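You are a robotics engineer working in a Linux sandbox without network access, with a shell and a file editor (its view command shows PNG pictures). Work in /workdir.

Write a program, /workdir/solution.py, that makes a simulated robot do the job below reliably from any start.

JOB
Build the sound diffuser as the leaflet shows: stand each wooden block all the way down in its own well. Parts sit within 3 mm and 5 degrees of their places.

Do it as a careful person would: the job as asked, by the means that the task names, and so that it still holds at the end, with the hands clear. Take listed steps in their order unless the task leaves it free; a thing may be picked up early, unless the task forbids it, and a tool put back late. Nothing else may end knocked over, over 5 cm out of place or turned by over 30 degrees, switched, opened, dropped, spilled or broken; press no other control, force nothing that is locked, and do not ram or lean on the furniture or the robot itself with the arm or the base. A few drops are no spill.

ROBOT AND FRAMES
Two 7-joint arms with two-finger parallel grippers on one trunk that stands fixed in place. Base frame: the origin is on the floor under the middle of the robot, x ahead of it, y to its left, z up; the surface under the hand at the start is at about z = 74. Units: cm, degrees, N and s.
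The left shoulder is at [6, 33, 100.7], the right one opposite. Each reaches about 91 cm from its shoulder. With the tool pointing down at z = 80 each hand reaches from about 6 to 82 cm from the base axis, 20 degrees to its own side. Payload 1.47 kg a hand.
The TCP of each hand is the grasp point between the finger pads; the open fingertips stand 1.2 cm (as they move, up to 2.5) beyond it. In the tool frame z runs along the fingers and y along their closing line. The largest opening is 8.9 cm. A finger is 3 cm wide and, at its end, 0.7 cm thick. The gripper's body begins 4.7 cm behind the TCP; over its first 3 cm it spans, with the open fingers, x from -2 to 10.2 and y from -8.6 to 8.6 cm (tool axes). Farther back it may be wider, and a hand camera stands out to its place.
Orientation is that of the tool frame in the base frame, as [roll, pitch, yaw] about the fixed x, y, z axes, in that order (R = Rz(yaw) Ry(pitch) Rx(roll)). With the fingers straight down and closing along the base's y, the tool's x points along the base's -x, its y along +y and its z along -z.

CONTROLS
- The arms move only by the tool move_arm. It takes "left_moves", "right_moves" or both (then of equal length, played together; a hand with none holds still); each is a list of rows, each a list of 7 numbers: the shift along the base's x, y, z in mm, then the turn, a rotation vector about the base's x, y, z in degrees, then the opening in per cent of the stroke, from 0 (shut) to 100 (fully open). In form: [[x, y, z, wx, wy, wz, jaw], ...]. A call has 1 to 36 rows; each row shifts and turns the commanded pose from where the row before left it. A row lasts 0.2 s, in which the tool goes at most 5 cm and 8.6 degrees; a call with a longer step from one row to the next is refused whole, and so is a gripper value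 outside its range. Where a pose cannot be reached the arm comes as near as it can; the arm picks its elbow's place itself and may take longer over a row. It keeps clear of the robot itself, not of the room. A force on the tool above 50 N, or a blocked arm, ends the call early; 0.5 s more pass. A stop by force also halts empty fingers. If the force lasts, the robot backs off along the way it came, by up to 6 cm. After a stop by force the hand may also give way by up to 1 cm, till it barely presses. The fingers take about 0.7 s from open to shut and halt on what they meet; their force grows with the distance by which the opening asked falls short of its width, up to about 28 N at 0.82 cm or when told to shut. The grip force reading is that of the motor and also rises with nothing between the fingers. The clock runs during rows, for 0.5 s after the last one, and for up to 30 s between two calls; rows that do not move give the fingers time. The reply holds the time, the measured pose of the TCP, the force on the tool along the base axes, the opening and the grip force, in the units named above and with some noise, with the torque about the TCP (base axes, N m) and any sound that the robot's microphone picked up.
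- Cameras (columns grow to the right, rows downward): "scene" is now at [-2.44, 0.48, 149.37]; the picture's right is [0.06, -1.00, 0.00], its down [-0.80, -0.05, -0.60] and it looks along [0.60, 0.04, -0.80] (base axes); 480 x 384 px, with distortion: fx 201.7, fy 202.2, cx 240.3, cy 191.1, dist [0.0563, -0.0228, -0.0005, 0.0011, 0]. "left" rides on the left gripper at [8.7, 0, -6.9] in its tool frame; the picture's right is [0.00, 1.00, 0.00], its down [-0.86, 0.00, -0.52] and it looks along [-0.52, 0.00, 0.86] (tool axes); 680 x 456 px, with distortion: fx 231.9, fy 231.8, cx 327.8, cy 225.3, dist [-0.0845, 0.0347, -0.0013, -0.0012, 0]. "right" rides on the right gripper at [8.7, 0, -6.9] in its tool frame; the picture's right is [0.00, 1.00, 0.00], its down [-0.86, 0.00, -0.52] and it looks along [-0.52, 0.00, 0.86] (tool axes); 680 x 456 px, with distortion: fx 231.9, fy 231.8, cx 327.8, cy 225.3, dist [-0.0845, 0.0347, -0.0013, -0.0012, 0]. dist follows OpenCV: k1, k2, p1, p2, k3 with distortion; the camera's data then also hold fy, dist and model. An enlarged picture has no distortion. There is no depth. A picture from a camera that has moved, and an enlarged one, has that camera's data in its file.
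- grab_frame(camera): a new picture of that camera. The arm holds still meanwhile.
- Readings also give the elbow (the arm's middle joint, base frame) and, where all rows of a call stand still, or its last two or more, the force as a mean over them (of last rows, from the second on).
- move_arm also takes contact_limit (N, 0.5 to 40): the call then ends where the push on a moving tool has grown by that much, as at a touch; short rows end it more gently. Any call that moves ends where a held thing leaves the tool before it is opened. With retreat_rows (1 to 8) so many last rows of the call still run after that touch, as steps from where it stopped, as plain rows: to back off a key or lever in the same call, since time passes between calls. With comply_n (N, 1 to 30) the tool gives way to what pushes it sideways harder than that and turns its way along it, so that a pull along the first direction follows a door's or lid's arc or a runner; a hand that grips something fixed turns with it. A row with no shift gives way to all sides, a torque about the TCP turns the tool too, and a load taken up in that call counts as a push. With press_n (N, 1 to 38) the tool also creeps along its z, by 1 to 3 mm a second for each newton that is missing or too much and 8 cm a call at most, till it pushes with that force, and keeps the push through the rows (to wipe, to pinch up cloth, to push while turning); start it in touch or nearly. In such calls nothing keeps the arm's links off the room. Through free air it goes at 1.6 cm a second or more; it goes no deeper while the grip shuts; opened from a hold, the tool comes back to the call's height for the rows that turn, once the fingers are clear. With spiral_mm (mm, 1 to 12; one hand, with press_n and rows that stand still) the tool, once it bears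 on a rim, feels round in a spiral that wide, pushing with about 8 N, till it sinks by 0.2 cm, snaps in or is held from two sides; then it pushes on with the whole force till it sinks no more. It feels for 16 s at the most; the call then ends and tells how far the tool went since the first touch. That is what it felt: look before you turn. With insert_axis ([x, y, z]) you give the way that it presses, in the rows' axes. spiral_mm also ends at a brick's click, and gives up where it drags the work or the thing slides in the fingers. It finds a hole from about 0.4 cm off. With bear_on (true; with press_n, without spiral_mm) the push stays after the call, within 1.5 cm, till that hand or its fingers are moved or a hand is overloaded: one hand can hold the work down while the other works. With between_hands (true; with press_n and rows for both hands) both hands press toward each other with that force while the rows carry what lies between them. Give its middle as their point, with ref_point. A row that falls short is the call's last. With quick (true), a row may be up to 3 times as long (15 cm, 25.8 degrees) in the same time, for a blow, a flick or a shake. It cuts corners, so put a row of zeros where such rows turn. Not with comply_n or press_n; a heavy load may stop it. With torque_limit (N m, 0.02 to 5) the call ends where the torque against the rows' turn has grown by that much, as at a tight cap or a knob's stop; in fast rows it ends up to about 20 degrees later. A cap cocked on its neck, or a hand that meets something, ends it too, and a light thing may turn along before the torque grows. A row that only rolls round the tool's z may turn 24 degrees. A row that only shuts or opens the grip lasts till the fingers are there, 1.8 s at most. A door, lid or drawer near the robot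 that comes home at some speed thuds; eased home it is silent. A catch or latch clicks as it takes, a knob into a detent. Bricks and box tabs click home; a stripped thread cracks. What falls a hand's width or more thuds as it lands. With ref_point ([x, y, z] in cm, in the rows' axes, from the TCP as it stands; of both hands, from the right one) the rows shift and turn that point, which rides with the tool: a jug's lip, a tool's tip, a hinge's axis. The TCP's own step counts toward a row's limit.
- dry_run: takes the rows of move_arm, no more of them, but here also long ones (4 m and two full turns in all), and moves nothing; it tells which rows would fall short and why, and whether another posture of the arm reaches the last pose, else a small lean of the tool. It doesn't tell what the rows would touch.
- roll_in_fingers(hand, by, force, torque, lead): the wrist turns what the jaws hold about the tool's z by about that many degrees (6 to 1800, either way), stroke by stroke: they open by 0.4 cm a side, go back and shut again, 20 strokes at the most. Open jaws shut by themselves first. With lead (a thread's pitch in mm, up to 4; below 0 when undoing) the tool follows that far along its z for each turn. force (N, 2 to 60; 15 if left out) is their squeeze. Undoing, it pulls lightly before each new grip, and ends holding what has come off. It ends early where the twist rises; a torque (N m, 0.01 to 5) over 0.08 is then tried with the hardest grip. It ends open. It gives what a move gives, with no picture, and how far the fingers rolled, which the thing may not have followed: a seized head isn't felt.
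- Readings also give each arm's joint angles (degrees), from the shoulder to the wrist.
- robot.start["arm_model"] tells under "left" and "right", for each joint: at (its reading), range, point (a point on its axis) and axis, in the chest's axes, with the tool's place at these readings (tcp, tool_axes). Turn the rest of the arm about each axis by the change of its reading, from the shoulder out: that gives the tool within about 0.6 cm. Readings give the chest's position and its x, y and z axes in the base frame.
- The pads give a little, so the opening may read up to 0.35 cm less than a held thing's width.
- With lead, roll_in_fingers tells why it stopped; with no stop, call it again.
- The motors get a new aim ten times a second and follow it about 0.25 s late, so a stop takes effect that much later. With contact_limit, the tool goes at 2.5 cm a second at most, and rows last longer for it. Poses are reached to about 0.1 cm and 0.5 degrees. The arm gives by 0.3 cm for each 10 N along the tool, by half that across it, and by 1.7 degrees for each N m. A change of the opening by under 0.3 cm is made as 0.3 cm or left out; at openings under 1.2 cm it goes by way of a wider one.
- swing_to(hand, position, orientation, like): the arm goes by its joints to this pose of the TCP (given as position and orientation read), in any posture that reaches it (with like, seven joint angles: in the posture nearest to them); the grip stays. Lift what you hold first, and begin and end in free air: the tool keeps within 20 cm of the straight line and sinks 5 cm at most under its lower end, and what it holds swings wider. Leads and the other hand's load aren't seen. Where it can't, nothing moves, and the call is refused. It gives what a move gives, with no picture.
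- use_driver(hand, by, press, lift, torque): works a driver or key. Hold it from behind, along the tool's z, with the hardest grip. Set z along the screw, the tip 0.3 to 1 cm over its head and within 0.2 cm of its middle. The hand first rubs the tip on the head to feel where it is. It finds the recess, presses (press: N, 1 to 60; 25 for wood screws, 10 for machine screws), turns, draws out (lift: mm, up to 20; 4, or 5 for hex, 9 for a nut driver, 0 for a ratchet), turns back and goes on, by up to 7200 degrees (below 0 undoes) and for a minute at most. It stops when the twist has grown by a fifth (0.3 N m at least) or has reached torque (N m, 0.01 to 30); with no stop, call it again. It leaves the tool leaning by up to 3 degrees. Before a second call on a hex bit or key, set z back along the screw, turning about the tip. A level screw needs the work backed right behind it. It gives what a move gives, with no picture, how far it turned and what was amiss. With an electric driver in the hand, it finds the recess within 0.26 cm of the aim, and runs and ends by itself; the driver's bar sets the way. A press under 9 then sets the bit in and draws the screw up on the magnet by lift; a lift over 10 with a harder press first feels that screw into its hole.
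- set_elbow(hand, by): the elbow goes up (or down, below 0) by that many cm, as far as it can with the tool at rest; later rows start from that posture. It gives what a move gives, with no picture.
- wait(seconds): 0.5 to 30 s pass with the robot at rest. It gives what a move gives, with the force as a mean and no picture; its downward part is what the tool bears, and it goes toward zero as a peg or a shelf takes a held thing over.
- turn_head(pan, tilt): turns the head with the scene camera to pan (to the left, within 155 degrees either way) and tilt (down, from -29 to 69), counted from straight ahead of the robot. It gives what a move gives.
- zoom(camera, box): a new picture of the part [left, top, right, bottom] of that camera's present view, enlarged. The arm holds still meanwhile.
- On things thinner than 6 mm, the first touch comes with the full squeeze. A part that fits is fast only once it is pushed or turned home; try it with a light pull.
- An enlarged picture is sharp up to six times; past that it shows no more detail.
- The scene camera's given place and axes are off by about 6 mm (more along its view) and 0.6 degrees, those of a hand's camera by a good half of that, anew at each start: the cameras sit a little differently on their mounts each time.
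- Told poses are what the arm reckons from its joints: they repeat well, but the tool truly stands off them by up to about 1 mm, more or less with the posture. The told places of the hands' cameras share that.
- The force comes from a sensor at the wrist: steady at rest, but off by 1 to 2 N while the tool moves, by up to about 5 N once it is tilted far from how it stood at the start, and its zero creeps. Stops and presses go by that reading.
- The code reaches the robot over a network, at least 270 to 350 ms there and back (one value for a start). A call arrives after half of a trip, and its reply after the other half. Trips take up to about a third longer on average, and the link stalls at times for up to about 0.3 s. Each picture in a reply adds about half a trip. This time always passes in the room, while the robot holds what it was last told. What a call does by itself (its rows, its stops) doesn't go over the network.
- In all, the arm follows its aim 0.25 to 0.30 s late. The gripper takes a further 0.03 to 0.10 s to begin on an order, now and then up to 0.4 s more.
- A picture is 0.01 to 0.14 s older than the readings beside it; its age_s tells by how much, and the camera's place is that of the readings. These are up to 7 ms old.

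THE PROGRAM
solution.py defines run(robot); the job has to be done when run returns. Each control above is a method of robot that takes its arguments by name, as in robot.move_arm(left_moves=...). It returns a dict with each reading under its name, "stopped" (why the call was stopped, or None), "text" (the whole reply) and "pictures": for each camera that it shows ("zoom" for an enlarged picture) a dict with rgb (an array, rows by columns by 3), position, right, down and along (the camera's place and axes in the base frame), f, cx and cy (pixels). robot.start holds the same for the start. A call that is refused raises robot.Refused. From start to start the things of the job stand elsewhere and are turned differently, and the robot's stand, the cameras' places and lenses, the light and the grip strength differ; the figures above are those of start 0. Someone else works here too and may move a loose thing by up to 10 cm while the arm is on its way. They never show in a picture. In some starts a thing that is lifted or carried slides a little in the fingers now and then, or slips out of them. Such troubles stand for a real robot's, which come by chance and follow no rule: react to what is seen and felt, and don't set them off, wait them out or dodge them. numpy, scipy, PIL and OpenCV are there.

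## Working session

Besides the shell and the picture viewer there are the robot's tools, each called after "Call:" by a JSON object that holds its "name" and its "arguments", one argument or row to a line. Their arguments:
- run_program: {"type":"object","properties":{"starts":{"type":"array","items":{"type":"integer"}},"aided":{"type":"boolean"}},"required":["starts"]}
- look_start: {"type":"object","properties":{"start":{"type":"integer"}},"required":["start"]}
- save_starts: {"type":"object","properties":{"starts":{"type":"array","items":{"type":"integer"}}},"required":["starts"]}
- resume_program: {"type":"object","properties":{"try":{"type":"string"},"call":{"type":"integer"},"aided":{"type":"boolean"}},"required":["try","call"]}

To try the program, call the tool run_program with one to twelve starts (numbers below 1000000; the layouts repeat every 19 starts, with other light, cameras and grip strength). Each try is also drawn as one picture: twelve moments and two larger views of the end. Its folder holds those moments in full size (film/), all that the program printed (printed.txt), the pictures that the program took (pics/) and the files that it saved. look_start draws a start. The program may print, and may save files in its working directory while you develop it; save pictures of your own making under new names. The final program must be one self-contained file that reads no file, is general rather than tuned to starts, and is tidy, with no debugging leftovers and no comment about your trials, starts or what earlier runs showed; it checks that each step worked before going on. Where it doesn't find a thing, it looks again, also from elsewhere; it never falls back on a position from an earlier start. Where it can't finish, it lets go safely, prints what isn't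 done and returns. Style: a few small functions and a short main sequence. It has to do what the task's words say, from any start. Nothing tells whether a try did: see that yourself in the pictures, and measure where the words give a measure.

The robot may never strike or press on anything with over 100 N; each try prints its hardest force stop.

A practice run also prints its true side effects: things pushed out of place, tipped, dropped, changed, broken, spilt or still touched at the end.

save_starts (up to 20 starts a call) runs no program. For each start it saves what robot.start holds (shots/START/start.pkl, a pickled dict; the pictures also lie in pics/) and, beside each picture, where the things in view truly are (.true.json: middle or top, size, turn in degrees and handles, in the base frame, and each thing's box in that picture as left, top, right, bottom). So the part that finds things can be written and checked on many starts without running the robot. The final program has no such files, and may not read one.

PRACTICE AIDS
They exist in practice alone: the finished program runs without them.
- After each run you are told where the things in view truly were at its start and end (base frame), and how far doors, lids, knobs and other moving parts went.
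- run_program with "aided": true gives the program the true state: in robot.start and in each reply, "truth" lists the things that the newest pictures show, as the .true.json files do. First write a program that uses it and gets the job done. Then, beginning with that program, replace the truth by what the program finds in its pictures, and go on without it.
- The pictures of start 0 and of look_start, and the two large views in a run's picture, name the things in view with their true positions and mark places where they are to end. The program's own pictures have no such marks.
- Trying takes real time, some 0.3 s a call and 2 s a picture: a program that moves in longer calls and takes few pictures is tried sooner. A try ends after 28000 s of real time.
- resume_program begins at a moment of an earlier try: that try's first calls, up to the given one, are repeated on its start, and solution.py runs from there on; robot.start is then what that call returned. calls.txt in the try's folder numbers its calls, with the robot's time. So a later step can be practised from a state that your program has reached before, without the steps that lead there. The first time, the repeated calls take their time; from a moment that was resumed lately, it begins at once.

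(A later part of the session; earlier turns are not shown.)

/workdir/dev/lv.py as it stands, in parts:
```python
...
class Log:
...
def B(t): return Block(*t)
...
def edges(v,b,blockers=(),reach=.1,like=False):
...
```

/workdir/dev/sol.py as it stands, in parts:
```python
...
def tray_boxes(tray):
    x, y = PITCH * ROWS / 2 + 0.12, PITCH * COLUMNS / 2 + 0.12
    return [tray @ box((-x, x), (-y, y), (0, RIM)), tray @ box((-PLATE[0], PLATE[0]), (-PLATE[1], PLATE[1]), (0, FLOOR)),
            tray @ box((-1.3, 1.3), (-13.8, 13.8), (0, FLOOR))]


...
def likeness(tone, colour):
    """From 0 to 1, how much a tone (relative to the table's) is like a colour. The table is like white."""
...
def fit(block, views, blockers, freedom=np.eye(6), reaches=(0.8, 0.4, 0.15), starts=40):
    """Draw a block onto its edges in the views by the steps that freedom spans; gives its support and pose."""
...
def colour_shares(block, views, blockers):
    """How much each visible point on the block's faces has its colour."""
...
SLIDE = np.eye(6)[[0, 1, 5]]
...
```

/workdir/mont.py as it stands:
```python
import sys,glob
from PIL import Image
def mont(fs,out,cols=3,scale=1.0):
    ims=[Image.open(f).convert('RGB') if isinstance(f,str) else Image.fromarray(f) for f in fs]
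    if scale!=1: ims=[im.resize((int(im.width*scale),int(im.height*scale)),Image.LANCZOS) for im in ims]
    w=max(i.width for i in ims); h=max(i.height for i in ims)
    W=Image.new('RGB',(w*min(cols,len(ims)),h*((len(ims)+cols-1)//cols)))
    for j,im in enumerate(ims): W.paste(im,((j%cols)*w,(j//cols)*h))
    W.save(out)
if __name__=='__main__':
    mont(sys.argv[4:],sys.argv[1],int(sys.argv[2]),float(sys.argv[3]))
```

Call:
{"name": "run_program", "arguments": {
  "starts": [30,31,32,33,34,35,36,18,38,39,40,41],
  "aided": true
}}

```text
start 30: the program ran to its end; ended at 2180 s after 909 calls; force stops 0; side effects: none; picture: runs/012_start30/film.png
truly, at the start (base frame, cm): white diffuser block middle [66.2, -25.0, 75.5], turned -92.0 degrees; white diffuser block middle [76.2, 8.1, 75.5], turned -11.0 degrees; white diffuser block middle [69.1, 30.3, 75.5], turned -72.0 degrees; white diffuser block middle [55.2, 32.5, 75.5], turned -9.0 degrees; white diffuser block middle [46.7, -36.6, 75.5], turned 107.0 degrees; orange diffuser block middle [62.0, -40.6, 76.7], turned -55.0 degrees; orange diffuser block middle [70.5, -6.0, 76.7], turned -101.0 degrees; orange diffuser block middle [69.5, -41.3, 76.7], turned -35.0 degrees; orange diffuser block middle [54.9, 14.3, 76.7], turned -72.0 degrees; orange diffuser block middle [81.0, 25.1, 76.7], turned 139.0 degrees; teal diffuser block middle [45.6, 15.0, 78.0], turned -8.0 degrees; teal diffuser block middle [71.7, 1.9, 78.0], turned -3.0 degrees; teal diffuser block middle [79.8, -31.5, 78.0], turned 178.0 degrees; teal diffuser block middle [45.2, -7.5, 78.0], turned 83.0 degrees; brown diffuser block middle [55.2, -21.7, 79.2], turned 26.0 degrees; brown diffuser block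 middle [63.1, 24.0, 79.2], turned 103.0 degrees
truly, at the end (base frame, cm): white diffuser block middle [60.0, -8.0, 76.7], turned -90.0 degrees; white diffuser block middle [56.0, -12.0, 76.7], turned 0.0 degrees; white diffuser block middle [64.0, -0.1, 76.7], turned -90.0 degrees; white diffuser block middle [52.0, 4.0, 76.7], turned 0.0 degrees; white diffuser block middle [56.0, -4.0, 76.7], turned 90.0 degrees; orange diffuser block middle [52.0, -8.1, 77.9], turned 0.0 degrees; orange diffuser block middle [64.0, -4.1, 77.9], turned 0.0 degrees; orange diffuser block middle [64.0, -12.0, 77.9], turned -1.0 degrees; orange diffuser block middle [56.0, -0.1, 77.9], turned -90.0 degrees; orange diffuser block middle [60.0, 3.9, 77.9], turned 180.0 degrees; teal diffuser block middle [52.0, -0.1, 79.2], turned 0.0 degrees; teal diffuser block middle [56.0, -8.1, 79.2], turned -90.0 degrees; teal diffuser block middle [60.0, -12.0, 79.2], turned 180.0 degrees; teal diffuser block middle [64.0, 4.0, 79.2], turned 90.0 degrees; brown diffuser block middle [52.0, -12.1, 80.4], turned 0.0 degrees; brown diffuser block middle [60.0, -4.0, 80.4], turned 180.0 degrees
the white block did not stay where it was put
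the white block did not stay where it was put
the white block did not stay where it was put
the white block would not go down
the right hand fell short of its aim
the white block did not stay where it was put
the white block did not stay where it was put
the white block did not stay where it was put
the fingers missed the orange block
All blocks are seated.

start 31: the program ran to its end; ended at 4940 s after 1963 calls; force stops 0; side effects: none; picture: runs/012_start31/film.png
truly, at the start (base frame, cm): white diffuser block middle [39.9, -4.3, 75.5], turned 6.0 degrees; white diffuser block middle [54.8, 36.5, 75.5], turned -41.0 degrees; white diffuser block middle [50.9, -4.0, 75.5], turned -44.0 degrees; white diffuser block middle [60.9, 51.3, 75.5], turned -31.0 degrees; white diffuser block middle [71.9, 0.4, 75.5], turned 107.0 degrees; orange diffuser block middle [63.2, -23.3, 76.7], turned 21.0 degrees; orange diffuser block middle [38.9, -20.8, 76.7], turned 131.0 degrees; orange diffuser block middle [76.7, -12.6, 76.7], turned -179.0 degrees; orange diffuser block middle [70.1, 27.9, 76.7], turned -116.0 degrees; orange diffuser block middle [48.0, 27.9, 76.7], turned -97.0 degrees; teal diffuser block middle [40.8, 34.3, 78.0], turned 30.0 degrees; teal diffuser block middle [57.9, -10.3, 78.0], turned 157.0 degrees; teal diffuser block middle [38.1, -13.7, 78.0], turned 116.0 degrees; teal diffuser block middle [33.7, 16.7, 78.0], turned -39.0 degrees; brown diffuser block middle [49.7, -18.1, 79.2], turned -167.0 degrees; brown diffuser block middle [70.9, 20.3, 79.2], turned -128.0 degrees
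truly, at the end (base frame, cm): 
stopped in row 5 (left hand): the held thing left the tool; the commanded pose is now the measured one
the white block did not stay where it was put
the brown block did not stay where it was put
the brown block would not go down
no way was found to go on with the white blocks
no way was found to go on with the white blocks
stopped in row 8 (right hand): the held thing left the tool; the commanded pose is now the measured one
stopped in row 6 (right hand): the held thing left the tool; the commanded pose is now the measured one
the brown block did not stay where it was put
the brown block would not go down
stopped in row 10 (left hand): the held thing left the tool; the commanded pose is now the measured one
a teal block is not where it was
a orange block is not where it was
the brown block did not stay where it was put
All blocks are seated.

start 32: the program ran to its end; ended at 1169 s after 514 calls; force stops 0; side effects: none; picture: runs/012_start32/film.png
truly, at the start (base frame, cm): white diffuser block middle [40.1, -12.7, 75.5], turned -49.0 degrees; white diffuser block middle [69.6, 16.1, 75.5], turned -97.0 degrees; white diffuser block middle [45.4, 13.1, 75.5], turned 27.0 degrees; white diffuser block middle [52.8, 28.5, 75.5], turned 57.0 degrees; white diffuser block middle [49.6, -9.5, 75.5], turned -29.0 degrees; orange diffuser block middle [44.4, -1.5, 76.7], turned -89.0 degrees; orange diffuser block middle [68.7, -35.7, 76.7], turned -169.0 degrees; orange diffuser block middle [38.1, -0.2, 76.7], turned -58.0 degrees; orange diffuser block middle [72.8, 4.6, 76.7], turned -113.0 degrees; orange diffuser block middle [42.6, 42.6, 76.7], turned 121.0 degrees; teal diffuser block middle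 [50.7, 21.6, 78.0], turned -139.0 degrees; teal diffuser block middle [59.1, -35.4, 78.0], turned 173.0 degrees; teal diffuser block middle [57.2, -18.8, 78.0], turned 39.0 degrees; teal diffuser block middle [80.9, 34.2, 78.0], turned 173.0 degrees; brown diffuser block middle [67.3, -14.9, 79.2], turned -115.0 degrees; brown diffuser block middle [65.0, 36.9, 79.2], turned -26.0 degrees
truly, at the end (base frame, cm): white diffuser block middle [56.0, -2.0, 76.7], turned -90.0 degrees; white diffuser block middle [56.0, 5.9, 76.7], turned -90.0 degrees; white diffuser block middle [52.0, 14.0, 76.7], turned 90.0 degrees; white diffuser block middle [64.0, 10.0, 76.7], turned 0.0 degrees; white diffuser block middle [60.0, 2.0, 76.7], turned -89.0 degrees; orange diffuser block middle [52.0, 2.0, 77.9], turned -90.0 degrees; orange diffuser block middle [64.0, -2.0, 77.9], turned -179.0 degrees; orange diffuser block middle [56.0, 10.0, 77.9], turned 0.0 degrees; orange diffuser block middle [64.0, 6.0, 77.9], turned -180.0 degrees; orange diffuser block middle [60.0, 13.9, 77.9], turned 90.0 degrees; teal diffuser block middle [52.0, 10.0, 79.2], turned -90.0 degrees; teal diffuser block middle [60.0, -2.0, 79.2], turned 180.0 degrees; teal diffuser block middle [56.0, 1.9, 79.2], turned 0.0 degrees; teal diffuser block middle [64.0, 13.9, 79.2], turned -180.0 degrees; brown diffuser block middle [52.0, -2.0, 80.4], turned -90.0 degrees; brown diffuser block middle [56.0, 13.9, 80.4], turned 0.0 degrees
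the white block did not stay where it was put
the white block did not stay where it was put
the white block did not stay where it was put
All blocks are seated.

start 33: the program ran to its end; ended at 1202 s after 531 calls; force stops 0; side effects: none; picture: runs/012_start33/film.png
truly, at the start (base frame, cm): white diffuser block middle [60.2, -31.4, 75.5], turned -69.0 degrees; white diffuser block middle [48.3, 27.1, 75.5], turned 147.0 degrees; white diffuser block middle [64.5, 57.4, 75.5], turned 56.0 degrees; white diffuser block middle [71.4, 23.6, 75.5], turned 178.0 degrees; white diffuser block middle [35.9, -14.8, 75.5], turned 117.0 degrees; orange diffuser block middle [34.7, -8.2, 76.7], turned 146.0 degrees; orange diffuser block middle [56.7, -19.1, 76.7], turned 90.0 degrees; orange diffuser block middle [74.9, -27.5, 76.7], turned -25.0 degrees; orange diffuser block middle [61.9, 38.5, 76.7], turned 96.0 degrees; orange diffuser block middle [72.0, 30.0, 76.7], turned -102.0 degrees; teal diffuser block middle [50.3, 41.1, 78.0], turned 74.0 degrees; teal diffuser block middle [53.5, -5.0, 78.0], turned 163.0 degrees; teal diffuser block middle [36.0, -25.5, 78.0], turned 178.0 degrees; teal diffuser block middle [64.6, 27.1, 78.0], turned -6.0 degrees; brown diffuser block middle [72.0, 16.5, 79.2], turned -125.0 degrees; brown diffuser block middle [36.5, 25.7, 79.2], turned -6.0 degrees
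truly, at the end (base frame, cm): white diffuser block middle [56.0, 3.0, 76.7], turned 1.0 degrees; white diffuser block middle [64.0, 14.9, 76.7], turned 180.0 degrees; white diffuser block middle [52.0, 18.9, 76.7], turned 0.0 degrees; white diffuser block middle [60.0, 6.9, 76.7], turned 90.0 degrees; white diffuser block middle [56.0, 11.0, 76.7], turned 180.0 degrees; orange diffuser block middle [56.0, 15.0, 77.9], turned 180.0 degrees; orange diffuser block middle [64.0, 3.0, 77.9], turned 90.0 degrees; orange diffuser block middle [52.0, 7.0, 77.9], turned 0.0 degrees; orange diffuser block middle [60.0, 18.9, 77.9], turned 90.0 degrees; orange diffuser block middle [64.0, 10.9, 77.9], turned 180.0 degrees; teal diffuser block middle [64.0, 19.0, 79.2], turned 90.0 degrees; teal diffuser block middle [56.0, 7.0, 79.2], turned 90.0 degrees; teal diffuser block middle [60.0, 3.0, 79.2], turned -90.0 degrees; teal diffuser block middle [52.0, 15.0, 79.2], turned 0.0 degrees; brown diffuser block middle [60.0, 11.0, 80.4], turned -90.0 degrees; brown diffuser block middle [56.0, 19.0, 80.4], turned 0.0 degrees
the white block did not stay where it was put
the white block did not stay where it was put
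All blocks are seated.

start 34: the program ran to its end; ended at 70 s after 28 calls; force stops 0; side effects: none; picture: runs/012_start34/film.png
truly, at the start (base frame, cm): white diffuser block middle [68.8, -12.4, 75.5], turned -129.0 degrees; white diffuser block middle [45.3, 29.7, 75.5], turned 34.0 degrees; white diffuser block middle [54.2, 48.5, 75.5], turned -147.0 degrees; white diffuser block middle [62.3, 38.0, 75.5], turned 170.0 degrees; white diffuser block middle [62.2, -19.8, 75.5], turned -171.0 degrees; orange diffuser block middle [43.1, 18.6, 76.7], turned 162.0 degrees; orange diffuser block middle [72.9, -5.7, 76.7], turned 106.0 degrees; orange diffuser block middle [59.3, 0.8, 76.7], turned -42.0 degrees; orange diffuser block middle [34.4, 27.0, 76.7], turned -48.0 degrees; orange diffuser block middle [62.9, 51.5, 76.7], turned 132.0 degrees; teal diffuser block middle [75.8, 25.4, 78.0], turned 31.0 degrees; teal diffuser block middle [40.9, -5.9, 78.0], turned 83.0 degrees; teal diffuser block middle [34.6, -21.9, 78.0], turned -117.0 degrees; teal diffuser block middle [47.8, 55.4, 78.0], turned -38.0 degrees; brown diffuser block middle [65.3, 4.8, 79.2], turned -4.0 degrees; brown diffuser block middle [51.8, 36.4, 79.2], turned 86.0 degrees
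truly, at the end (base frame, cm): white diffuser block middle [68.8, -12.4, 75.5], turned -129.0 degrees; white diffuser block middle [45.3, 29.7, 75.5], turned 34.0 degrees; white diffuser block middle [54.2, 48.5, 75.5], turned -147.0 degrees; white diffuser block middle [62.3, 38.0, 75.5], turned 170.0 degrees; white diffuser block middle [62.2, -19.8, 75.5], turned -171.0 degrees; orange diffuser block middle [43.1, 18.6, 76.7], turned 162.0 degrees; orange diffuser block middle [72.9, -5.7, 76.7], turned 106.0 degrees; orange diffuser block middle [59.3, 0.8, 76.7], turned -42.0 degrees; orange diffuser block middle [34.4, 27.0, 76.7], turned -48.0 degrees; orange diffuser block middle [62.9, 51.5, 76.7], turned 132.0 degrees; teal diffuser block middle [75.8, 25.4, 78.0], turned 31.0 degrees; teal diffuser block middle [40.9, -5.9, 78.0], turned 83.0 degrees; teal diffuser block middle [34.6, -21.9, 78.0], turned -117.0 degrees; teal diffuser block middle [47.8, 55.4, 78.0], turned -38.0 degrees; brown diffuser block middle [65.3, 4.8, 79.2], turned -4.0 degrees; brown diffuser block middle [51.8, 36.4, 79.2], turned 86.0 degrees
the tray was not found
Not done: no block is seated

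start 35: the program ran to its end; ended at 1241 s after 531 calls; force stops 0; side effects: none; picture: runs/012_start35/film.png
truly, at the start (base frame, cm): white diffuser block middle [72.5, 17.7, 75.5], turned -105.0 degrees; white diffuser block middle [52.5, 38.5, 75.5], turned -141.0 degrees; white diffuser block middle [75.5, 30.7, 75.5], turned -18.0 degrees; white diffuser block middle [42.3, 45.5, 75.5], turned -124.0 degrees; white diffuser block middle [45.4, 5.2, 75.5], turned -104.0 degrees; orange diffuser block middle [39.6, -11.2, 76.7], turned 130.0 degrees; orange diffuser block middle [45.3, -21.8, 76.7], turned -74.0 degrees; orange diffuser block middle [54.6, -24.2, 76.7], turned -54.0 degrees; orange diffuser block middle [69.7, 25.5, 76.7], turned 175.0 degrees; orange diffuser block middle [58.1, 47.0, 76.7], turned 76.0 degrees; teal diffuser block middle [65.3, 40.6, 78.0], turned 22.0 degrees; teal diffuser block middle [67.7, -15.7, 78.0], turned 24.0 degrees; teal diffuser block middle [76.7, -24.3, 78.0], turned -105.0 degrees; teal diffuser block middle [72.2, 44.1, 78.0], turned 63.0 degrees; brown diffuser block middle [66.3, -5.9, 79.2], turned -136.0 degrees; brown diffuser block middle [45.6, 18.2, 79.2], turned -141.0 degrees
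truly, at the end (base frame, cm): white diffuser block middle [56.0, 10.9, 76.7], turned -90.0 degrees; white diffuser block middle [64.0, 15.0, 76.7], turned -180.0 degrees; white diffuser block middle [60.0, 7.0, 76.7], turned -90.0 degrees; white diffuser block middle [52.0, 19.0, 76.7], turned -179.0 degrees; white diffuser block middle [56.0, 3.0, 76.7], turned -89.0 degrees; orange diffuser block middle [56.0, 15.0, 77.9], turned 90.0 degrees; orange diffuser block middle [64.0, 3.0, 77.9], turned -89.0 degrees; orange diffuser block middle [52.0, 7.0, 77.9], turned 0.0 degrees; orange diffuser block middle [64.0, 11.0, 77.9], turned 90.0 degrees; orange diffuser block middle [60.0, 19.0, 77.9], turned 0.0 degrees; teal diffuser block middle [52.0, 15.0, 79.2], turned 0.0 degrees; teal diffuser block middle [56.0, 7.0, 79.2], turned 0.0 degrees; teal diffuser block middle [60.0, 3.0, 79.2], turned -90.0 degrees; teal diffuser block middle [64.0, 19.0, 79.2], turned 90.0 degrees; brown diffuser block middle [60.0, 11.0, 80.4], turned 180.0 degrees; brown diffuser block middle [56.0, 19.0, 80.4], turned -179.0 degrees
the white block did not stay where it was put
the white block did not stay where it was put
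the white block did not stay where it was put
the white block did not stay where it was put
All blocks are seated.

start 36: the program ran to its end; ended at 1249 s after 563 calls; force stops 0; side effects: none; picture: runs/012_start36/film.png
truly, at the start (base frame, cm): white diffuser block middle [49.1, -40.0, 75.5], turned 110.0 degrees; white diffuser block middle [45.0, 12.0, 75.5], turned 5.0 degrees; white diffuser block middle [39.8, 25.9, 75.5], turned -90.0 degrees; white diffuser block middle [48.8, 34.9, 75.5], turned 172.0 degrees; white diffuser block middle [75.5, -14.3, 75.5], turned -38.0 degrees; orange diffuser block middle [61.8, -23.4, 76.7], turned -10.0 degrees; orange diffuser block middle [70.6, -36.2, 76.7], turned 42.0 degrees; orange diffuser block middle [62.3, -11.9, 76.7], turned 140.0 degrees; orange diffuser block middle [63.9, 46.4, 76.7], turned -139.0 degrees; orange diffuser block middle [52.7, 23.7, 76.7], turned 91.0 degrees; teal diffuser block middle [63.2, 36.4, 78.0], turned -148.0 degrees; teal diffuser block middle [71.2, -4.4, 78.0], turned 136.0 degrees; teal diffuser block middle [46.6, -15.7, 78.0], turned 86.0 degrees; teal diffuser block middle [63.3, 27.0, 78.0], turned 47.0 degrees; brown diffuser block middle [46.1, 1.9, 79.2], turned 66.0 degrees; brown diffuser block middle [56.8, 50.0, 79.2], turned 123.0 degrees
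truly, at the end (base frame, cm): white diffuser block middle [56.0, -2.0, 76.7], turned 90.0 degrees; white diffuser block middle [64.0, 10.0, 76.7], turned -90.0 degrees; white diffuser block middle [56.0, 6.0, 76.7], turned -90.0 degrees; white diffuser block middle [52.0, 14.0, 76.7], turned -180.0 degrees; white diffuser block middle [60.0, 2.0, 76.7], turned -90.0 degrees; orange diffuser block middle [52.0, 2.0, 77.9], turned 0.0 degrees; orange diffuser block middle [64.0, -2.0, 77.9], turned 0.0 degrees; orange diffuser block middle [56.0, 10.0, 77.9], turned 180.0 degrees; orange diffuser block middle [60.0, 14.0, 77.9], turned 180.0 degrees; orange diffuser block middle [64.0, 6.0, 77.9], turned 0.0 degrees; teal diffuser block middle [64.0, 14.0, 79.2], turned 180.0 degrees; teal diffuser block middle [56.0, 2.0, 79.2], turned 90.0 degrees; teal diffuser block middle [60.0, -2.0, 79.2], turned 90.0 degrees; teal diffuser block middle [52.0, 10.0, 79.2], turned 90.0 degrees; brown diffuser block middle [64.0, 2.0, 80.4], turned 0.0 degrees; brown diffuser block middle [56.0, 14.0, 80.4], turned -180.0 degrees
the white block did not stay where it was put
the white block did not stay where it was put
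the hand met something on its way down
stopped in row 5 (right hand): the held thing left the tool; the commanded pose is now the measured one
All blocks are seated.

start 18: the program ran to its end; ended at 1336 s after 592 calls; force stops 0; side effects: none; picture: runs/012_start18/film.png
truly, at the start (base frame, cm): white diffuser block middle [73.3, -23.8, 75.5], turned -177.0 degrees; white diffuser block middle [40.7, -4.5, 75.5], turned 141.0 degrees; white diffuser block middle [42.5, -16.0, 75.5], turned -158.0 degrees; white diffuser block middle [71.7, 13.4, 75.5], turned 97.0 degrees; white diffuser block middle [40.0, -34.9, 75.5], turned 179.0 degrees; orange diffuser block middle [54.5, -27.0, 76.7], turned -79.0 degrees; orange diffuser block middle [71.0, -9.5, 76.7], turned -2.0 degrees; orange diffuser block middle [62.1, -24.5, 76.7], turned -143.0 degrees; orange diffuser block middle [69.5, -16.4, 76.7], turned -147.0 degrees; orange diffuser block middle [70.4, 2.4, 76.7], turned -94.0 degrees; teal diffuser block middle [45.1, 25.2, 78.0], turned -170.0 degrees; teal diffuser block middle [47.1, -25.3, 78.0], turned 65.0 degrees; teal diffuser block middle [60.3, -41.4, 78.0], turned 81.0 degrees; teal diffuser block middle [71.3, 24.2, 78.0], turned 1.0 degrees; brown diffuser block middle [75.8, -33.6, 79.2], turned -2.0 degrees; brown diffuser block middle [59.9, 15.0, 79.2], turned -71.0 degrees
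truly, at the end (base frame, cm): white diffuser block middle [60.0, -8.0, 76.7], turned 90.0 degrees; white diffuser block middle [52.0, 4.0, 76.7], turned -180.0 degrees; white diffuser block middle [56.0, -4.0, 76.7], turned -90.0 degrees; white diffuser block middle [64.0, 0.0, 76.7], turned 90.0 degrees; white diffuser block middle [56.0, -12.0, 76.7], turned 180.0 degrees; orange diffuser block middle [64.0, -12.0, 77.9], turned -90.0 degrees; orange diffuser block middle [56.0, 0.0, 77.9], turned 0.0 degrees; orange diffuser block middle [52.0, -8.0, 77.9], turned -180.0 degrees; orange diffuser block middle [64.0, -4.0, 77.9], turned -90.0 degrees; orange diffuser block middle [60.0, 4.0, 77.9], turned -90.0 degrees; teal diffuser block middle [52.0, 0.0, 79.2], turned 179.0 degrees; teal diffuser block middle [56.0, -8.0, 79.2], turned 90.0 degrees; teal diffuser block middle [60.0, -12.0, 79.2], turned 90.0 degrees; teal diffuser block middle [64.0, 4.0, 79.2], turned 0.0 degrees; brown diffuser block middle [52.0, -12.0, 80.4], turned 90.0 degrees; brown diffuser block middle [60.0, -4.0, 80.4], turned -90.0 degrees
stopped in row 4 (right hand): the held thing left the tool; the commanded pose is now the measured one
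the white block did not stay where it was put
the white block did not stay where it was put
stopped in row 5 (right hand): the held thing left the tool; the commanded pose is now the measured one
stopped in row 3 (right hand): the held thing left the tool; the commanded pose is now the measured one
All blocks are seated.

start 38: the program ran to its end; ended at 1350 s after 577 calls; force stops 0; side effects: none; picture: runs/012_start38/film.png
truly, at the start (base frame, cm): white diffuser block middle [68.4, -15.2, 75.5], turned -91.0 degrees; white diffuser block middle [67.9, 42.1, 75.5], turned -99.0 degrees; white diffuser block middle [46.2, 34.1, 75.5], turned 143.0 degrees; white diffuser block middle [60.6, 51.3, 75.5], turned -55.0 degrees; white diffuser block middle [48.8, -23.8, 75.5], turned 114.0 degrees; orange diffuser block middle [42.1, -14.2, 76.7], turned -119.0 degrees; orange diffuser block middle [58.3, -33.5, 76.7], turned 31.0 degrees; orange diffuser block middle [67.6, -27.4, 76.7], turned -126.0 degrees; orange diffuser block middle [32.2, 33.9, 76.7], turned 177.0 degrees; orange diffuser block middle [52.8, 37.2, 76.7], turned -18.0 degrees; teal diffuser block middle [75.7, 29.7, 78.0], turned -164.0 degrees; teal diffuser block middle [37.8, -24.9, 78.0], turned 14.0 degrees; teal diffuser block middle [44.3, -7.6, 78.0], turned 142.0 degrees; teal diffuser block middle [43.7, 15.5, 78.0], turned 29.0 degrees; brown diffuser block middle [71.7, 18.4, 79.2], turned 68.0 degrees; brown diffuser block middle [59.4, 43.2, 79.2], turned -72.0 degrees
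truly, at the end (base frame, cm): white diffuser block middle [60.0, 2.0, 76.7], turned -90.0 degrees; white diffuser block middle [64.0, 10.0, 76.7], turned -90.0 degrees; white diffuser block middle [56.0, 5.9, 76.7], turned -180.0 degrees; white diffuser block middle [52.0, 13.9, 76.7], turned -90.0 degrees; white diffuser block middle [56.0, -2.0, 76.7], turned 90.0 degrees; orange diffuser block middle [64.0, 6.0, 77.9], turned 0.0 degrees; orange diffuser block middle [52.0, 2.0, 77.9], turned 0.0 degrees; orange diffuser block middle [64.0, -2.0, 77.9], turned 0.0 degrees; orange diffuser block middle [56.0, 10.0, 77.9], turned 90.0 degrees; orange diffuser block middle [60.0, 13.9, 77.9], turned 0.0 degrees; teal diffuser block middle [64.0, 13.9, 79.2], turned -180.0 degrees; teal diffuser block middle [60.0, -2.0, 79.2], turned 90.0 degrees; teal diffuser block middle [56.0, 2.0, 79.2], turned 90.0 degrees; teal diffuser block middle [52.0, 10.0, 79.2], turned 0.0 degrees; brown diffuser block middle [64.0, 1.9, 80.4], turned 0.0 degrees; brown diffuser block middle [56.0, 14.0, 80.4], turned -90.0 degrees
the white block did not stay where it was put
the white block did not stay where it was put
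the white block did not stay where it was put
the white block did not stay where it was put
the white block did not stay where it was put
All blocks are seated.

start 39: the program ran to its end; ended at 1237 s after 529 calls; force stops 0; side effects: none; picture: runs/012_start39/film.png
truly, at the start (base frame, cm): white diffuser block middle [78.2, -21.1, 75.5], turned -58.0 degrees; white diffuser block middle [73.0, 14.9, 75.5], turned -128.0 degrees; white diffuser block middle [40.1, 34.8, 75.5], turned 165.0 degrees; white diffuser block middle [64.9, 46.8, 75.5], turned 60.0 degrees; white diffuser block middle [62.6, -6.6, 75.5], turned -173.0 degrees; orange diffuser block middle [45.6, -19.9, 76.7], turned -28.0 degrees; orange diffuser block middle [52.8, -23.1, 76.7], turned 71.0 degrees; orange diffuser block middle [73.7, -14.0, 76.7], turned -103.0 degrees; orange diffuser block middle [68.2, 25.8, 76.7], turned -56.0 degrees; orange diffuser block middle [75.2, 25.0, 76.7], turned 96.0 degrees; teal diffuser block middle [53.8, 42.8, 78.0], turned -59.0 degrees; teal diffuser block middle [65.6, -21.3, 78.0], turned -40.0 degrees; teal diffuser block middle [35.0, -19.2, 78.0], turned 126.0 degrees; teal diffuser block middle [42.6, 14.8, 78.0], turned -2.0 degrees; brown diffuser block middle [46.6, -0.5, 79.2], turned -95.0 degrees; brown diffuser block middle [47.0, 24.4, 79.2], turned 54.0 degrees
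truly, at the end (base frame, cm): white diffuser block middle [56.0, 3.0, 76.7], turned -90.0 degrees; white diffuser block middle [52.0, 18.9, 76.7], turned 0.0 degrees; white diffuser block middle [56.0, 10.9, 76.7], turned 180.0 degrees; white diffuser block middle [64.0, 14.9, 76.7], turned 90.0 degrees; white diffuser block middle [60.0, 7.0, 76.7], turned 180.0 degrees; orange diffuser block middle [64.0, 3.0, 77.9], turned 90.0 degrees; orange diffuser block middle [52.0, 7.0, 77.9], turned 90.0 degrees; orange diffuser block middle [56.0, 15.0, 77.9], turned 0.0 degrees; orange diffuser block middle [60.0, 18.9, 77.9], turned 0.0 degrees; orange diffuser block middle [64.0, 10.9, 77.9], turned 90.0 degrees; teal diffuser block middle [64.0, 18.9, 79.2], turned -90.0 degrees; teal diffuser block middle [60.0, 3.0, 79.2], turned -90.0 degrees; teal diffuser block middle [56.0, 7.0, 79.2], turned 90.0 degrees; teal diffuser block middle [52.0, 14.9, 79.2], turned 0.0 degrees; brown diffuser block middle [64.0, 7.0, 80.4], turned 0.0 degrees; brown diffuser block middle [60.0, 11.0, 80.4], turned 90.0 degrees
stopped in row 5 (left hand): the held thing left the tool; the commanded pose is now the measured one
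stopped in row 4 (left hand): the held thing left the tool; the commanded pose is now the measured one
All blocks are seated.

start 40: the program ran to its end; ended at 1369 s after 596 calls; force stops 0; side effects: none; picture: runs/012_start40/film.png
truly, at the start (base frame, cm): white diffuser block middle [41.4, -26.7, 75.5], turned 173.0 degrees; white diffuser block middle [67.2, 31.7, 75.5], turned 177.0 degrees; white diffuser block middle [50.5, 1.7, 75.5], turned -176.0 degrees; white diffuser block middle [79.6, 19.1, 75.5], turned 100.0 degrees; white diffuser block middle [62.6, -27.5, 75.5], turned -16.0 degrees; orange diffuser block middle [68.5, -36.5, 76.7], turned -119.0 degrees; orange diffuser block middle [52.9, -20.6, 76.7], turned 27.0 degrees; orange diffuser block middle [69.9, -18.2, 76.7], turned -174.0 degrees; orange diffuser block middle [62.2, 46.9, 76.7], turned 94.0 degrees; orange diffuser block middle [78.3, 6.3, 76.7], turned 45.0 degrees; teal diffuser block middle [57.3, 29.5, 78.0], turned -32.0 degrees; teal diffuser block middle [72.8, -28.5, 78.0], turned -119.0 degrees; teal diffuser block middle [85.0, -34.1, 78.0], turned -146.0 degrees; teal diffuser block middle [48.1, 9.7, 78.0], turned 133.0 degrees; brown diffuser block middle [78.0, -21.4, 79.2], turned -97.0 degrees; brown diffuser block middle [69.2, 20.4, 79.2], turned -122.0 degrees
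truly, at the end (base frame, cm): white diffuser block middle [65.0, -3.0, 76.7], turned 180.0 degrees; white diffuser block middle [61.0, 0.9, 76.7], turned 180.0 degrees; white diffuser block middle [57.0, 8.9, 76.7], turned 90.0 degrees; white diffuser block middle [69.0, 4.9, 76.7], turned 90.0 degrees; white diffuser block middle [61.0, -7.0, 76.7], turned 0.0 degrees; orange diffuser block middle [57.0, -3.0, 77.9], turned 180.0 degrees; orange diffuser block middle [61.0, 4.9, 77.9], turned 90.0 degrees; orange diffuser block middle [69.0, -7.0, 77.9], turned 180.0 degrees; orange diffuser block middle [65.0, 8.9, 77.9], turned 90.0 degrees; orange diffuser block middle [69.0, 0.9, 77.9], turned 0.0 degrees; teal diffuser block middle [57.0, 4.9, 79.2], turned 0.0 degrees; teal diffuser block middle [61.0, -3.0, 79.2], turned 180.0 degrees; teal diffuser block middle [65.0, -7.0, 79.2], turned 180.0 degrees; teal diffuser block middle [69.0, 8.9, 79.2], turned 90.0 degrees; brown diffuser block middle [69.0, -3.0, 80.4], turned -90.0 degrees; brown diffuser block middle [61.0, 9.0, 80.4], turned -90.0 degrees
the white block did not stay where it was put
the white block did not stay where it was put
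the white block did not stay where it was put
the fingers missed the orange block
the teal block did not stay where it was put
All blocks are seated.

start 41: the program ran to its end; ended at 3069 s after 1352 calls; force stops 0; side effects: none; picture: runs/012_start41/film.png
truly, at the start (base frame, cm): white diffuser block middle [45.2, -20.6, 75.5], turned 105.0 degrees; white diffuser block middle [44.5, 16.1, 75.5], turned 134.0 degrees; white diffuser block middle [35.1, 18.9, 75.5], turned 4.0 degrees; white diffuser block middle [33.6, 31.8, 75.5], turned 104.0 degrees; white diffuser block middle [44.1, -11.8, 75.5], turned 8.0 degrees; orange diffuser block middle [64.3, -33.8, 76.7], turned 131.0 degrees; orange diffuser block middle [62.6, -43.0, 76.7], turned 39.0 degrees; orange diffuser block middle [37.7, -22.1, 76.7], turned -33.0 degrees; orange diffuser block middle [53.7, 29.7, 76.7], turned -60.0 degrees; orange diffuser block middle [56.1, 38.4, 76.7], turned -9.0 degrees; teal diffuser block middle [64.5, 23.5, 78.0], turned 51.0 degrees; teal diffuser block middle [76.7, -27.3, 78.0], turned 94.0 degrees; teal diffuser block middle [52.4, -16.2, 78.0], turned -30.0 degrees; teal diffuser block middle [38.7, -3.0, 78.0], turned 13.0 degrees; brown diffuser block middle [45.4, -36.0, 79.2], turned -178.0 degrees; brown diffuser block middle [74.3, 13.7, 79.2], turned -43.0 degrees
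truly, at the end (base frame, cm): white diffuser block middle [56.0, -7.0, 76.7], turned 90.0 degrees; white diffuser block middle [60.0, -3.0, 76.7], turned 90.0 degrees; white diffuser block middle [56.0, 1.0, 76.7], turned -90.0 degrees; white diffuser block middle [52.0, 9.0, 76.7], turned 90.0 degrees; white diffuser block middle [64.0, 5.0, 76.7], turned 0.0 degrees; orange diffuser block middle [64.0, -7.0, 77.9], turned 90.0 degrees; orange diffuser block middle [64.0, 1.0, 77.9], turned -180.0 degrees; orange diffuser block middle [52.0, -3.1, 77.9], turned 0.0 degrees; orange diffuser block middle [56.0, 4.9, 77.9], turned 0.0 degrees; orange diffuser block middle [60.0, 8.9, 77.9], turned 0.0 degrees; teal diffuser block middle [64.0, 9.0, 79.2], turned 0.0 degrees; teal diffuser block middle [60.0, -7.0, 79.2], turned 90.0 degrees; teal diffuser block middle [52.0, 5.0, 79.2], turned 90.0 degrees; teal diffuser block middle [56.0, -3.0, 79.2], turned 0.0 degrees; brown diffuser block middle [52.0, -7.1, 80.4], turned -90.0 degrees; brown diffuser block middle [56.0, 9.0, 80.4], turned 1.0 degrees
the white block did not stay where it was put
the white block did not stay where it was put
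the white block did not stay where it was put
stopped in row 5 (right hand): the held thing left the tool; the commanded pose is now the measured one
the orange block would not go down
the orange block would not go down
the orange block would not go down
the orange block would not go down
the orange block would not go down
the orange block would not go down
stopped in row 4 (right hand): the held thing left the tool; the commanded pose is now the measured one
the fingers missed the orange block
the orange block would not go down
the orange block would not go down
the orange block would not go down
the orange block would not go down
stopped in row 6 (right hand): the held thing left the tool; the commanded pose is now the measured one
All blocks are seated.
```

```bash
cd /workdir; cat runs/012_start34/out.txt | cut -c1-200; grep -h "match_tray\|calibrate" runs/012_start*/out.txt | cut -c1-170 | awk '{$1="";$2="";$3=""; print}' | grep calibrate | sed 's/\[[0-9, ]*\] //' | head -30
```

```text
[4 t11 r8] match_tray v 0 0.73 [57.8 20.8 75. ] 0.4s
[18 t42 r29] calibrate [1, 2, 3, 4, 5, 6, 7] 0.96 [ 0.5   0.01 -0.57  0.11 -0.25  0.22] [58.1  20.93 74.  ] yaw -0.02 0.3s
[22 t54 r36] match_tray v 8 0.58 [58.2 20.8 75. ] 0.4s
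[24 t58 r39] match_tray v 9 0.54 [57.8 20.8 75. ] 0.4s
[26 t64 r43] match_tray v 10 0.41 [58.4 21.  75. ] 0.4s
[28 t69 r46] match_tray v 11 0.41 [58.  20.2 75. ] 0.4s
[28 t69 r46] END 0 unfilled; setbacks 0 moves None cpu 3
   calibrate 0.95 [ 0.32 0.21 -0.06 -0.15 0.3 -0.14] [58.03 -3.94 74. ] yaw 0.08 0.2s
   calibrate 0.96 [-0.21 0.07 0.39 -0.13 -0.18 -0.11] [58.13 -4.01 74. ] yaw -0.05 0.3s
   calibrate 0.97 [-0.18 -0.02 0.05 0.28 -0.13 -0.05] [58. -4.18 74. ] yaw 0.04 0.3s
   calibrate 0.83 [-0.47 0.18 0.11 0.34 -0.23 0.15] [58.12 -4.28 74. ] yaw -0.34 0.3s
   calibrate 0.95 [-0.38 -0.32 0.02 0.16 0.07 -0.23] [58.07 11.23 74. ] yaw 0.14 0.3s
   calibrate 0.83 [-0.09 -0.07 -0.61 -0.14 0.14 -0.54] [58. 11.02 74. ] yaw 0.20 0.3s
   calibrate 0.95 [ 0.08 0.36 -0.23 -0.38 -0.05 0.01] [57.91 6.05 74. ] yaw 0.06 0.3s
   calibrate 0.95 [ 0.23 0.16 0.17 -0.28 -0.28 0.24] [57.87 6.07 74. ] yaw 0.06 0.3s
   calibrate 0.97 [ 0.52 -0.2 -0.46 -0.41 -0. -0.38] [57.87 10.86 74. ] yaw 0.06 0.3s
   calibrate 0.94 [ 0.38 -0.03 -0.3 0.07 0.26 -0.17] [57.9 10.78 74. ] yaw -0.04 0.3s
   calibrate 0.96 [ 0.5 0.01 -0.57 0.11 -0.25 0.22] [58.1 20.93 74. ] yaw -0.02 0.3s
   calibrate 0.91 [-0.05 0.08 0.33 -0.12 -0.03 -0.56] [57.94 11.02 74. ] yaw -0.04 0.3s
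   calibrate 0.97 [-0.19 0.19 0.29 -0.01 -0.15 0.01] [58.05 11.11 74. ] yaw -0.02 0.3s
   calibrate 0.97 [-0.1 0.11 -0.2 -0.04 -0.21 0.08] [58.05 5.87 74. ] yaw 0.02 0.3s
   calibrate 0.96 [-0.02 0.12 0.39 -0.26 -0.02 0.26] [58.07 5.92 74. ] yaw 0.00 0.3s
   calibrate 0.97 [ 0.01 0.18 -0.53 -0.11 0.1 0.19] [57.9 5.92 74. ] yaw -0.01 0.3s
   calibrate 0.94 [-0.19 -0.15 -0.3 -0.1 -0.12 0.12] [57.87 5.93 74. ] yaw 0.05 0.2s
   calibrate 0.97 [ 0.12 -0.16 -0.08 -0.07 0.08 -0.04] [58.01 11.06 74. ] yaw 0.15 0.3s
   calibrate 0.81 [-0.21 0.37 0.34 -0. 0.02 0.08] [58.13 11.17 74. ] yaw -0.10 0.3s
   calibrate 0.98 [-0.18 -0. -0.07 0.04 0.45 0.12] [62.96 0.89 74. ] yaw -0.02 0.2s
   calibrate 0.94 [ 0.23 0.35 -0.05 0.08 0.04 -0.12] [62.93 0.84 74. ] yaw -0.11 0.3s
   calibrate 0.96 [-0.37 0.13 -0.44 0.21 -0.11 -0.23] [57.88 0.87 74. ] yaw 0.02 0.3s
   calibrate 0.95 [ 0.12 0.06 0.4 -0.14 -0.17 0.12] [57.93 1.11 74. ] yaw 0.05 0.3s
```

```bash
cd /workdir && cat > /tmp/a.py <<'E'
import sys; sys.path.insert(0,'/workdir/dev')
from lv import *
L=Log('012_start34')
ims=[]
for i in range(len(L.views)):
    v=L.v(i); print(i,v.arm,v.rgb.shape,L.views[i]['neutral'])
    if v.arm=='right' and v.rgb.shape[1]==680 and len(ims)<4:
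        ims+= [v.rgb.astype(np.uint8),(np.dstack([likeness(v.tone,'red'),likeness(v.tone,'wood'),likeness(v.tone,'white')*.4])*255).astype(np.uint8)]
mont(ims,'/tmp/m.png',2,0.9)
E
python3 /tmp/a.py
```

```text
0 left (456, 680, 3) [-0.01  0.02  4.86]
1 left (455, 680, 3) [-0.01  0.02  4.86]
2 left (455, 680, 3) [-0.01  0.02  4.86]
3 left (455, 680, 3) [-0.01  0.02  4.86]
4 left (455, 680, 3) [-0.01  0.02  4.86]
5 left (455, 680, 3) [-0.01  0.02  4.86]
6 left (455, 680, 3) [-0.01  0.02  4.86]
7 left (455, 680, 3) [-0.01  0.02  4.86]
8 right (456, 680, 3) [-0.03 -0.01  4.91]
9 right (456, 680, 3) [-0.03 -0.01  5.03]
10 right (456, 680, 3) [-0.03 -0.01  4.92]
11 right (456, 680, 3) [-0.03 -0.01  5.01]
```

```bash
cd /workdir && for d in runs/012_start*; do echo $d $(grep -h "match_tray" $d/out.txt | awk '{print $6":"$7}') "| print" $(grep -h " print v" $d/out.txt | awk '{print $7}'); done; grep -h "still_there" runs/012_start3[2358]/out.txt | grep white | cut -c1-190 | head -40
```

```text
runs/012_start18 0:0.95 8:0.95 | print 0.67 0.76 0.66 0.72
runs/012_start30 0:0.98 8:0.92 | print 0.7 0.82 0.71 0.8
runs/012_start31 0:0.92 8:0.76 | print 0.67 0.69 0.66 0.71 0.69 0.83
runs/012_start32 0:0.97 8:0.89 | print 0.64 0.68 0.64 0.71 0.7 0.83
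runs/012_start33 0:0.92 8:0.77 | print 0.62 0.64 0.64 0.66 0.69 0.78
runs/012_start34 0:0.73 8:0.58 9:0.54 10:0.41 11:0.41 | print
runs/012_start35 0:0.96 8:0.82 | print 0.65 0.7 0.67 0.73
runs/012_start36 0:0.95 8:0.89 | print 0.66 0.75 0.67 0.73 0.72 0.86
runs/012_start38 0:0.92 8:0.85 | print 0.67 0.68 0.68 0.73
runs/012_start39 0:0.98 8:0.82 | print 0.63 0.71 0.69 0.74
runs/012_start40 0:0.98 8:0.86 | print 0.29 0.66 0.7 0.75 0.9
runs/012_start41 0:0.94 8:0.91 | print 0.67 0.74 0.7 0.79
[91 t236 r256]   still_there False white [63.89 10.07 76.7 ] slant 0 yaw 0 0.42 [ 0.59 -0.15  0.98 -0.3  -4.94 -0.19] err [-0.11  0.07  0.  ] v 35 1
[139 t349 r334]   still_there True white [55.9  -1.94 76.7 ] slant 0 yaw 90 0.43 [ 0.02  0.03  0.13  0.09 -0.19  0.45] err [-0.1   0.06  0.  ] v 52 1
[155 t382 r356]   still_there False white [59.9   2.06 76.7 ] slant 0 yaw -90 0.29 [ 0.5  -0.06  0.94  1.33 -4.49  0.38] err [-0.1   0.06  0.  ] v 56 1
[203 t492 r434]   still_there False white [55.89  6.06 76.7 ] slant 0 yaw -180 0.33 [ 0.48 -0.14  0.87  0.44 -4.65 -0.06] err [-0.11  0.16  0.  ] v 73 1
[251 t605 r516]   still_there True white [51.88 14.05 76.7 ] slant 0 yaw -90 0.68 [ 0.09  0.08  0.14  0.41 -0.    0.03] err [-0.12  0.05  0.  ] v 90 1
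[504 t1137 r920]   still_there False white [59.9   2.06 76.7 ] slant 0 yaw 0 well (1, 3) 0.35 [-0.07  0.05  0.06 -0.32  3.18  2.63] err [-0.1   0.06  0.  ] v 143 10
[512 t1160 r932]   still_there True white [59.9   2.06 76.7 ] slant 0 yaw 0 well (1, 3) 0.57 [ 0.05 -0.03  0.08 -0.33 -0.18  0.66] err [-0.1   0.06  0.  ] v 153 3
[91 t232 r251]   still_there True white [51.89 18.82 76.7 ] slant 0 yaw -90 0.49 [-0.01  0.02  0.14 -0.16 -0.45  0.05] err [-0.11 -0.08  0.  ] v 35 1
[109 t273 r279]   still_there False white [55.89  2.82 76.7 ] slant 0 yaw 0 0.42 [-0.08  0.47  0.83  4.47 -0.28  0.22] err [-0.11 -0.18  0.  ] v 39 1
[187 t460 r408]   still_there False white [55.89 10.82 76.7 ] slant 0 yaw -90 0.29 [ 0.53 -0.04  0.89  0.47 -4.33 -0.25] err [-0.11 -0.18  0.  ] v 69 1
[233 t567 r483]   still_there True white [63.89 14.82 76.7 ] slant 0 yaw 90 0.61 [ 0.07  0.    0.13 -0.22 -0.2  -0.01] err [-0.11 -0.08  0.  ] v 86 1
[265 t633 r537]   still_there True white [59.89  6.82 76.7 ] slant 0 yaw 90 0.37 [ 0.09 -0.    0.21 -0.05 -0.37 -0.12] err [-0.11 -0.08  0.  ] v 94 1
[521 t1172 r958]   still_there False white [59.89  6.82 76.7 ] slant 0 yaw 0 well (1, 3) 0.31 [ 0.07 -0.16 -0.06 -6.83 -1.98 -0.34] err [-0.11 -0.08  0.  ] v 149 10
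[529 t1194 r971]   still_there True white [59.89  6.82 76.7 ] slant 0 yaw 0 well (1, 3) 0.47 [ 0.03  0.02  0.13  0.89  0.7  -0.38] err [-0.11 -0.08  0.  ] v 159 3
[88 t236 r268]   still_there False white [52.   19.07 76.7 ] slant 0 yaw 180 0.3 [ 0.42 -0.13  0.83  1.63 -4.57  0.49] err [-0.    0.07  0.  ] v 33 1
[134 t343 r339]   still_there False white [64.   15.06 76.7 ] slant 0 yaw -90 0.44 [ 0.43 -0.17  0.85 -0.21 -3.21  0.01] err [-0.    0.06  0.  ] v 50 1
[180 t450 r414]   still_there True white [59.99  7.07 76.7 ] slant 0 yaw -0 0.62 [-0.08 -0.13  0.07  0.35  0.31  0.22] err [-0.01  0.07  0.  ] v 67 1
[196 t481 r438]   still_there False white [56.   11.07 76.7 ] slant 0 yaw 180 0.34 [ 0.44 -0.17  0.82  0.65 -4.67 -0.23] err [-0.    0.17  0.  ] v 71 1
[242 t589 r516]   still_there False white [55.99  3.07 76.7 ] slant 0 yaw 90 0.41 [ 0.46 -0.12  0.93  0.2  -4.95  0.45] err [-0.01  0.07  0.  ] v 88 1
[521 t1209 r985]   still_there False white [59.99  7.07 76.7 ] slant 0 yaw -0 well (1, 3) 0.34 [ 0.05  0.   -0.    2.51  1.07  0.5 ] err [-0.01  0.07  0.  ] v 154 10
[529 t1232 r998]   still_there True white [59.99  7.07 76.7 ] slant 0 yaw -0 well (1, 3) 0.61 [-0.04 -0.05  0.09  1.61  0.62  0.29] err [-0.01  0.07  0.  ] v 164 3
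[88 t228 r242]   still_there False white [51.88 13.92 76.7 ] slant 0 yaw -180 0.29 [ 0.42 -0.12  0.79  0.33 -2.87 -0.12] err [-0.12  0.02  0.  ] v 33 1
[135 t342 r324]   still_there False white [63.89  9.92 76.7 ] slant 0 yaw 0 0.43 [ 0.33  0.05  0.74  0.29 -2.36 -0.12] err [-0.11 -0.08  0.  ] v 50 1
[184 t458 r400]   still_there False white [55.89 -2.08 76.7 ] slant 0 yaw -180 0.32 [ 0.33  0.11  0.85  0.03 -2.7   0.2 ] err [-0.11 -0.08  0.  ] v 67 1
[232 t567 r476]   still_there False white [55.89  5.92 76.7 ] slant 0 yaw -90 0.31 [ 0.34  0.04  0.88  1.01 -2.54 -0.08] err [-0.11  0.02  0.  ] v 84 1
[280 t684 r563]   still_there False white [59.89  1.92 76.7 ] slant 0 yaw -90 0.33 [ 0.48  0.07  0.91 -0.16 -4.69 -0.07] err [-0.11 -0.08  0.  ] v 101 1
[567 t1318 r1041]   still_there False white [59.89  1.92 76.7 ] slant 0 yaw 0 well (1, 3) 0.31 [-0.02  0.01  0.12 -1.78  1.91  0.66] err [-0.11 -0.08  0.  ] v 169 10
[575 t1341 r1054]   still_there True white [59.89  1.92 76.7 ] slant 0 yaw 0 well (1, 3) 0.63 [ 0.05  0.04  0.1   0.42  0.17 -0.15] err [-0.11 -0.08  0.  ] v 179 3
```

```bash
cd /workdir && cat > /tmp/a.py <<'E'
import sys; sys.path.insert(0,'/workdir/dev')
from lv import *
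ims=[]
for run,ids in (('012_start32',(35,56)),('012_start38',(33,)),('012_start34',())):
    L=Log(run)
    for e in L.events:
        if e[0]=='still' and e[1][0] in ids:
            v=L.v(e[1][0]); b=B(e[2][0]); bl=[B(t).box for t in e[3]]+tray_boxes(L.tray)
            ims.append(edges(v,b,bl,like=True)); print(colour_shares(b,[v],bl).mean(), fit(b,[v],bl,SLIDE,(0.15,))[0])
ims+=[L.v(0).rgb.astype(np.uint8),L.v(8).rgb.astype(np.uint8),L.v(10).rgb.astype(np.uint8)]
mont(ims,'/tmp/m.png',3,0.8)
E
python3 /tmp/a.py
```

```text
1.0 0.7423361890619198
0.6036303805719528 0.6736212376462605
0.6478356915925231 0.7261496379582876
```

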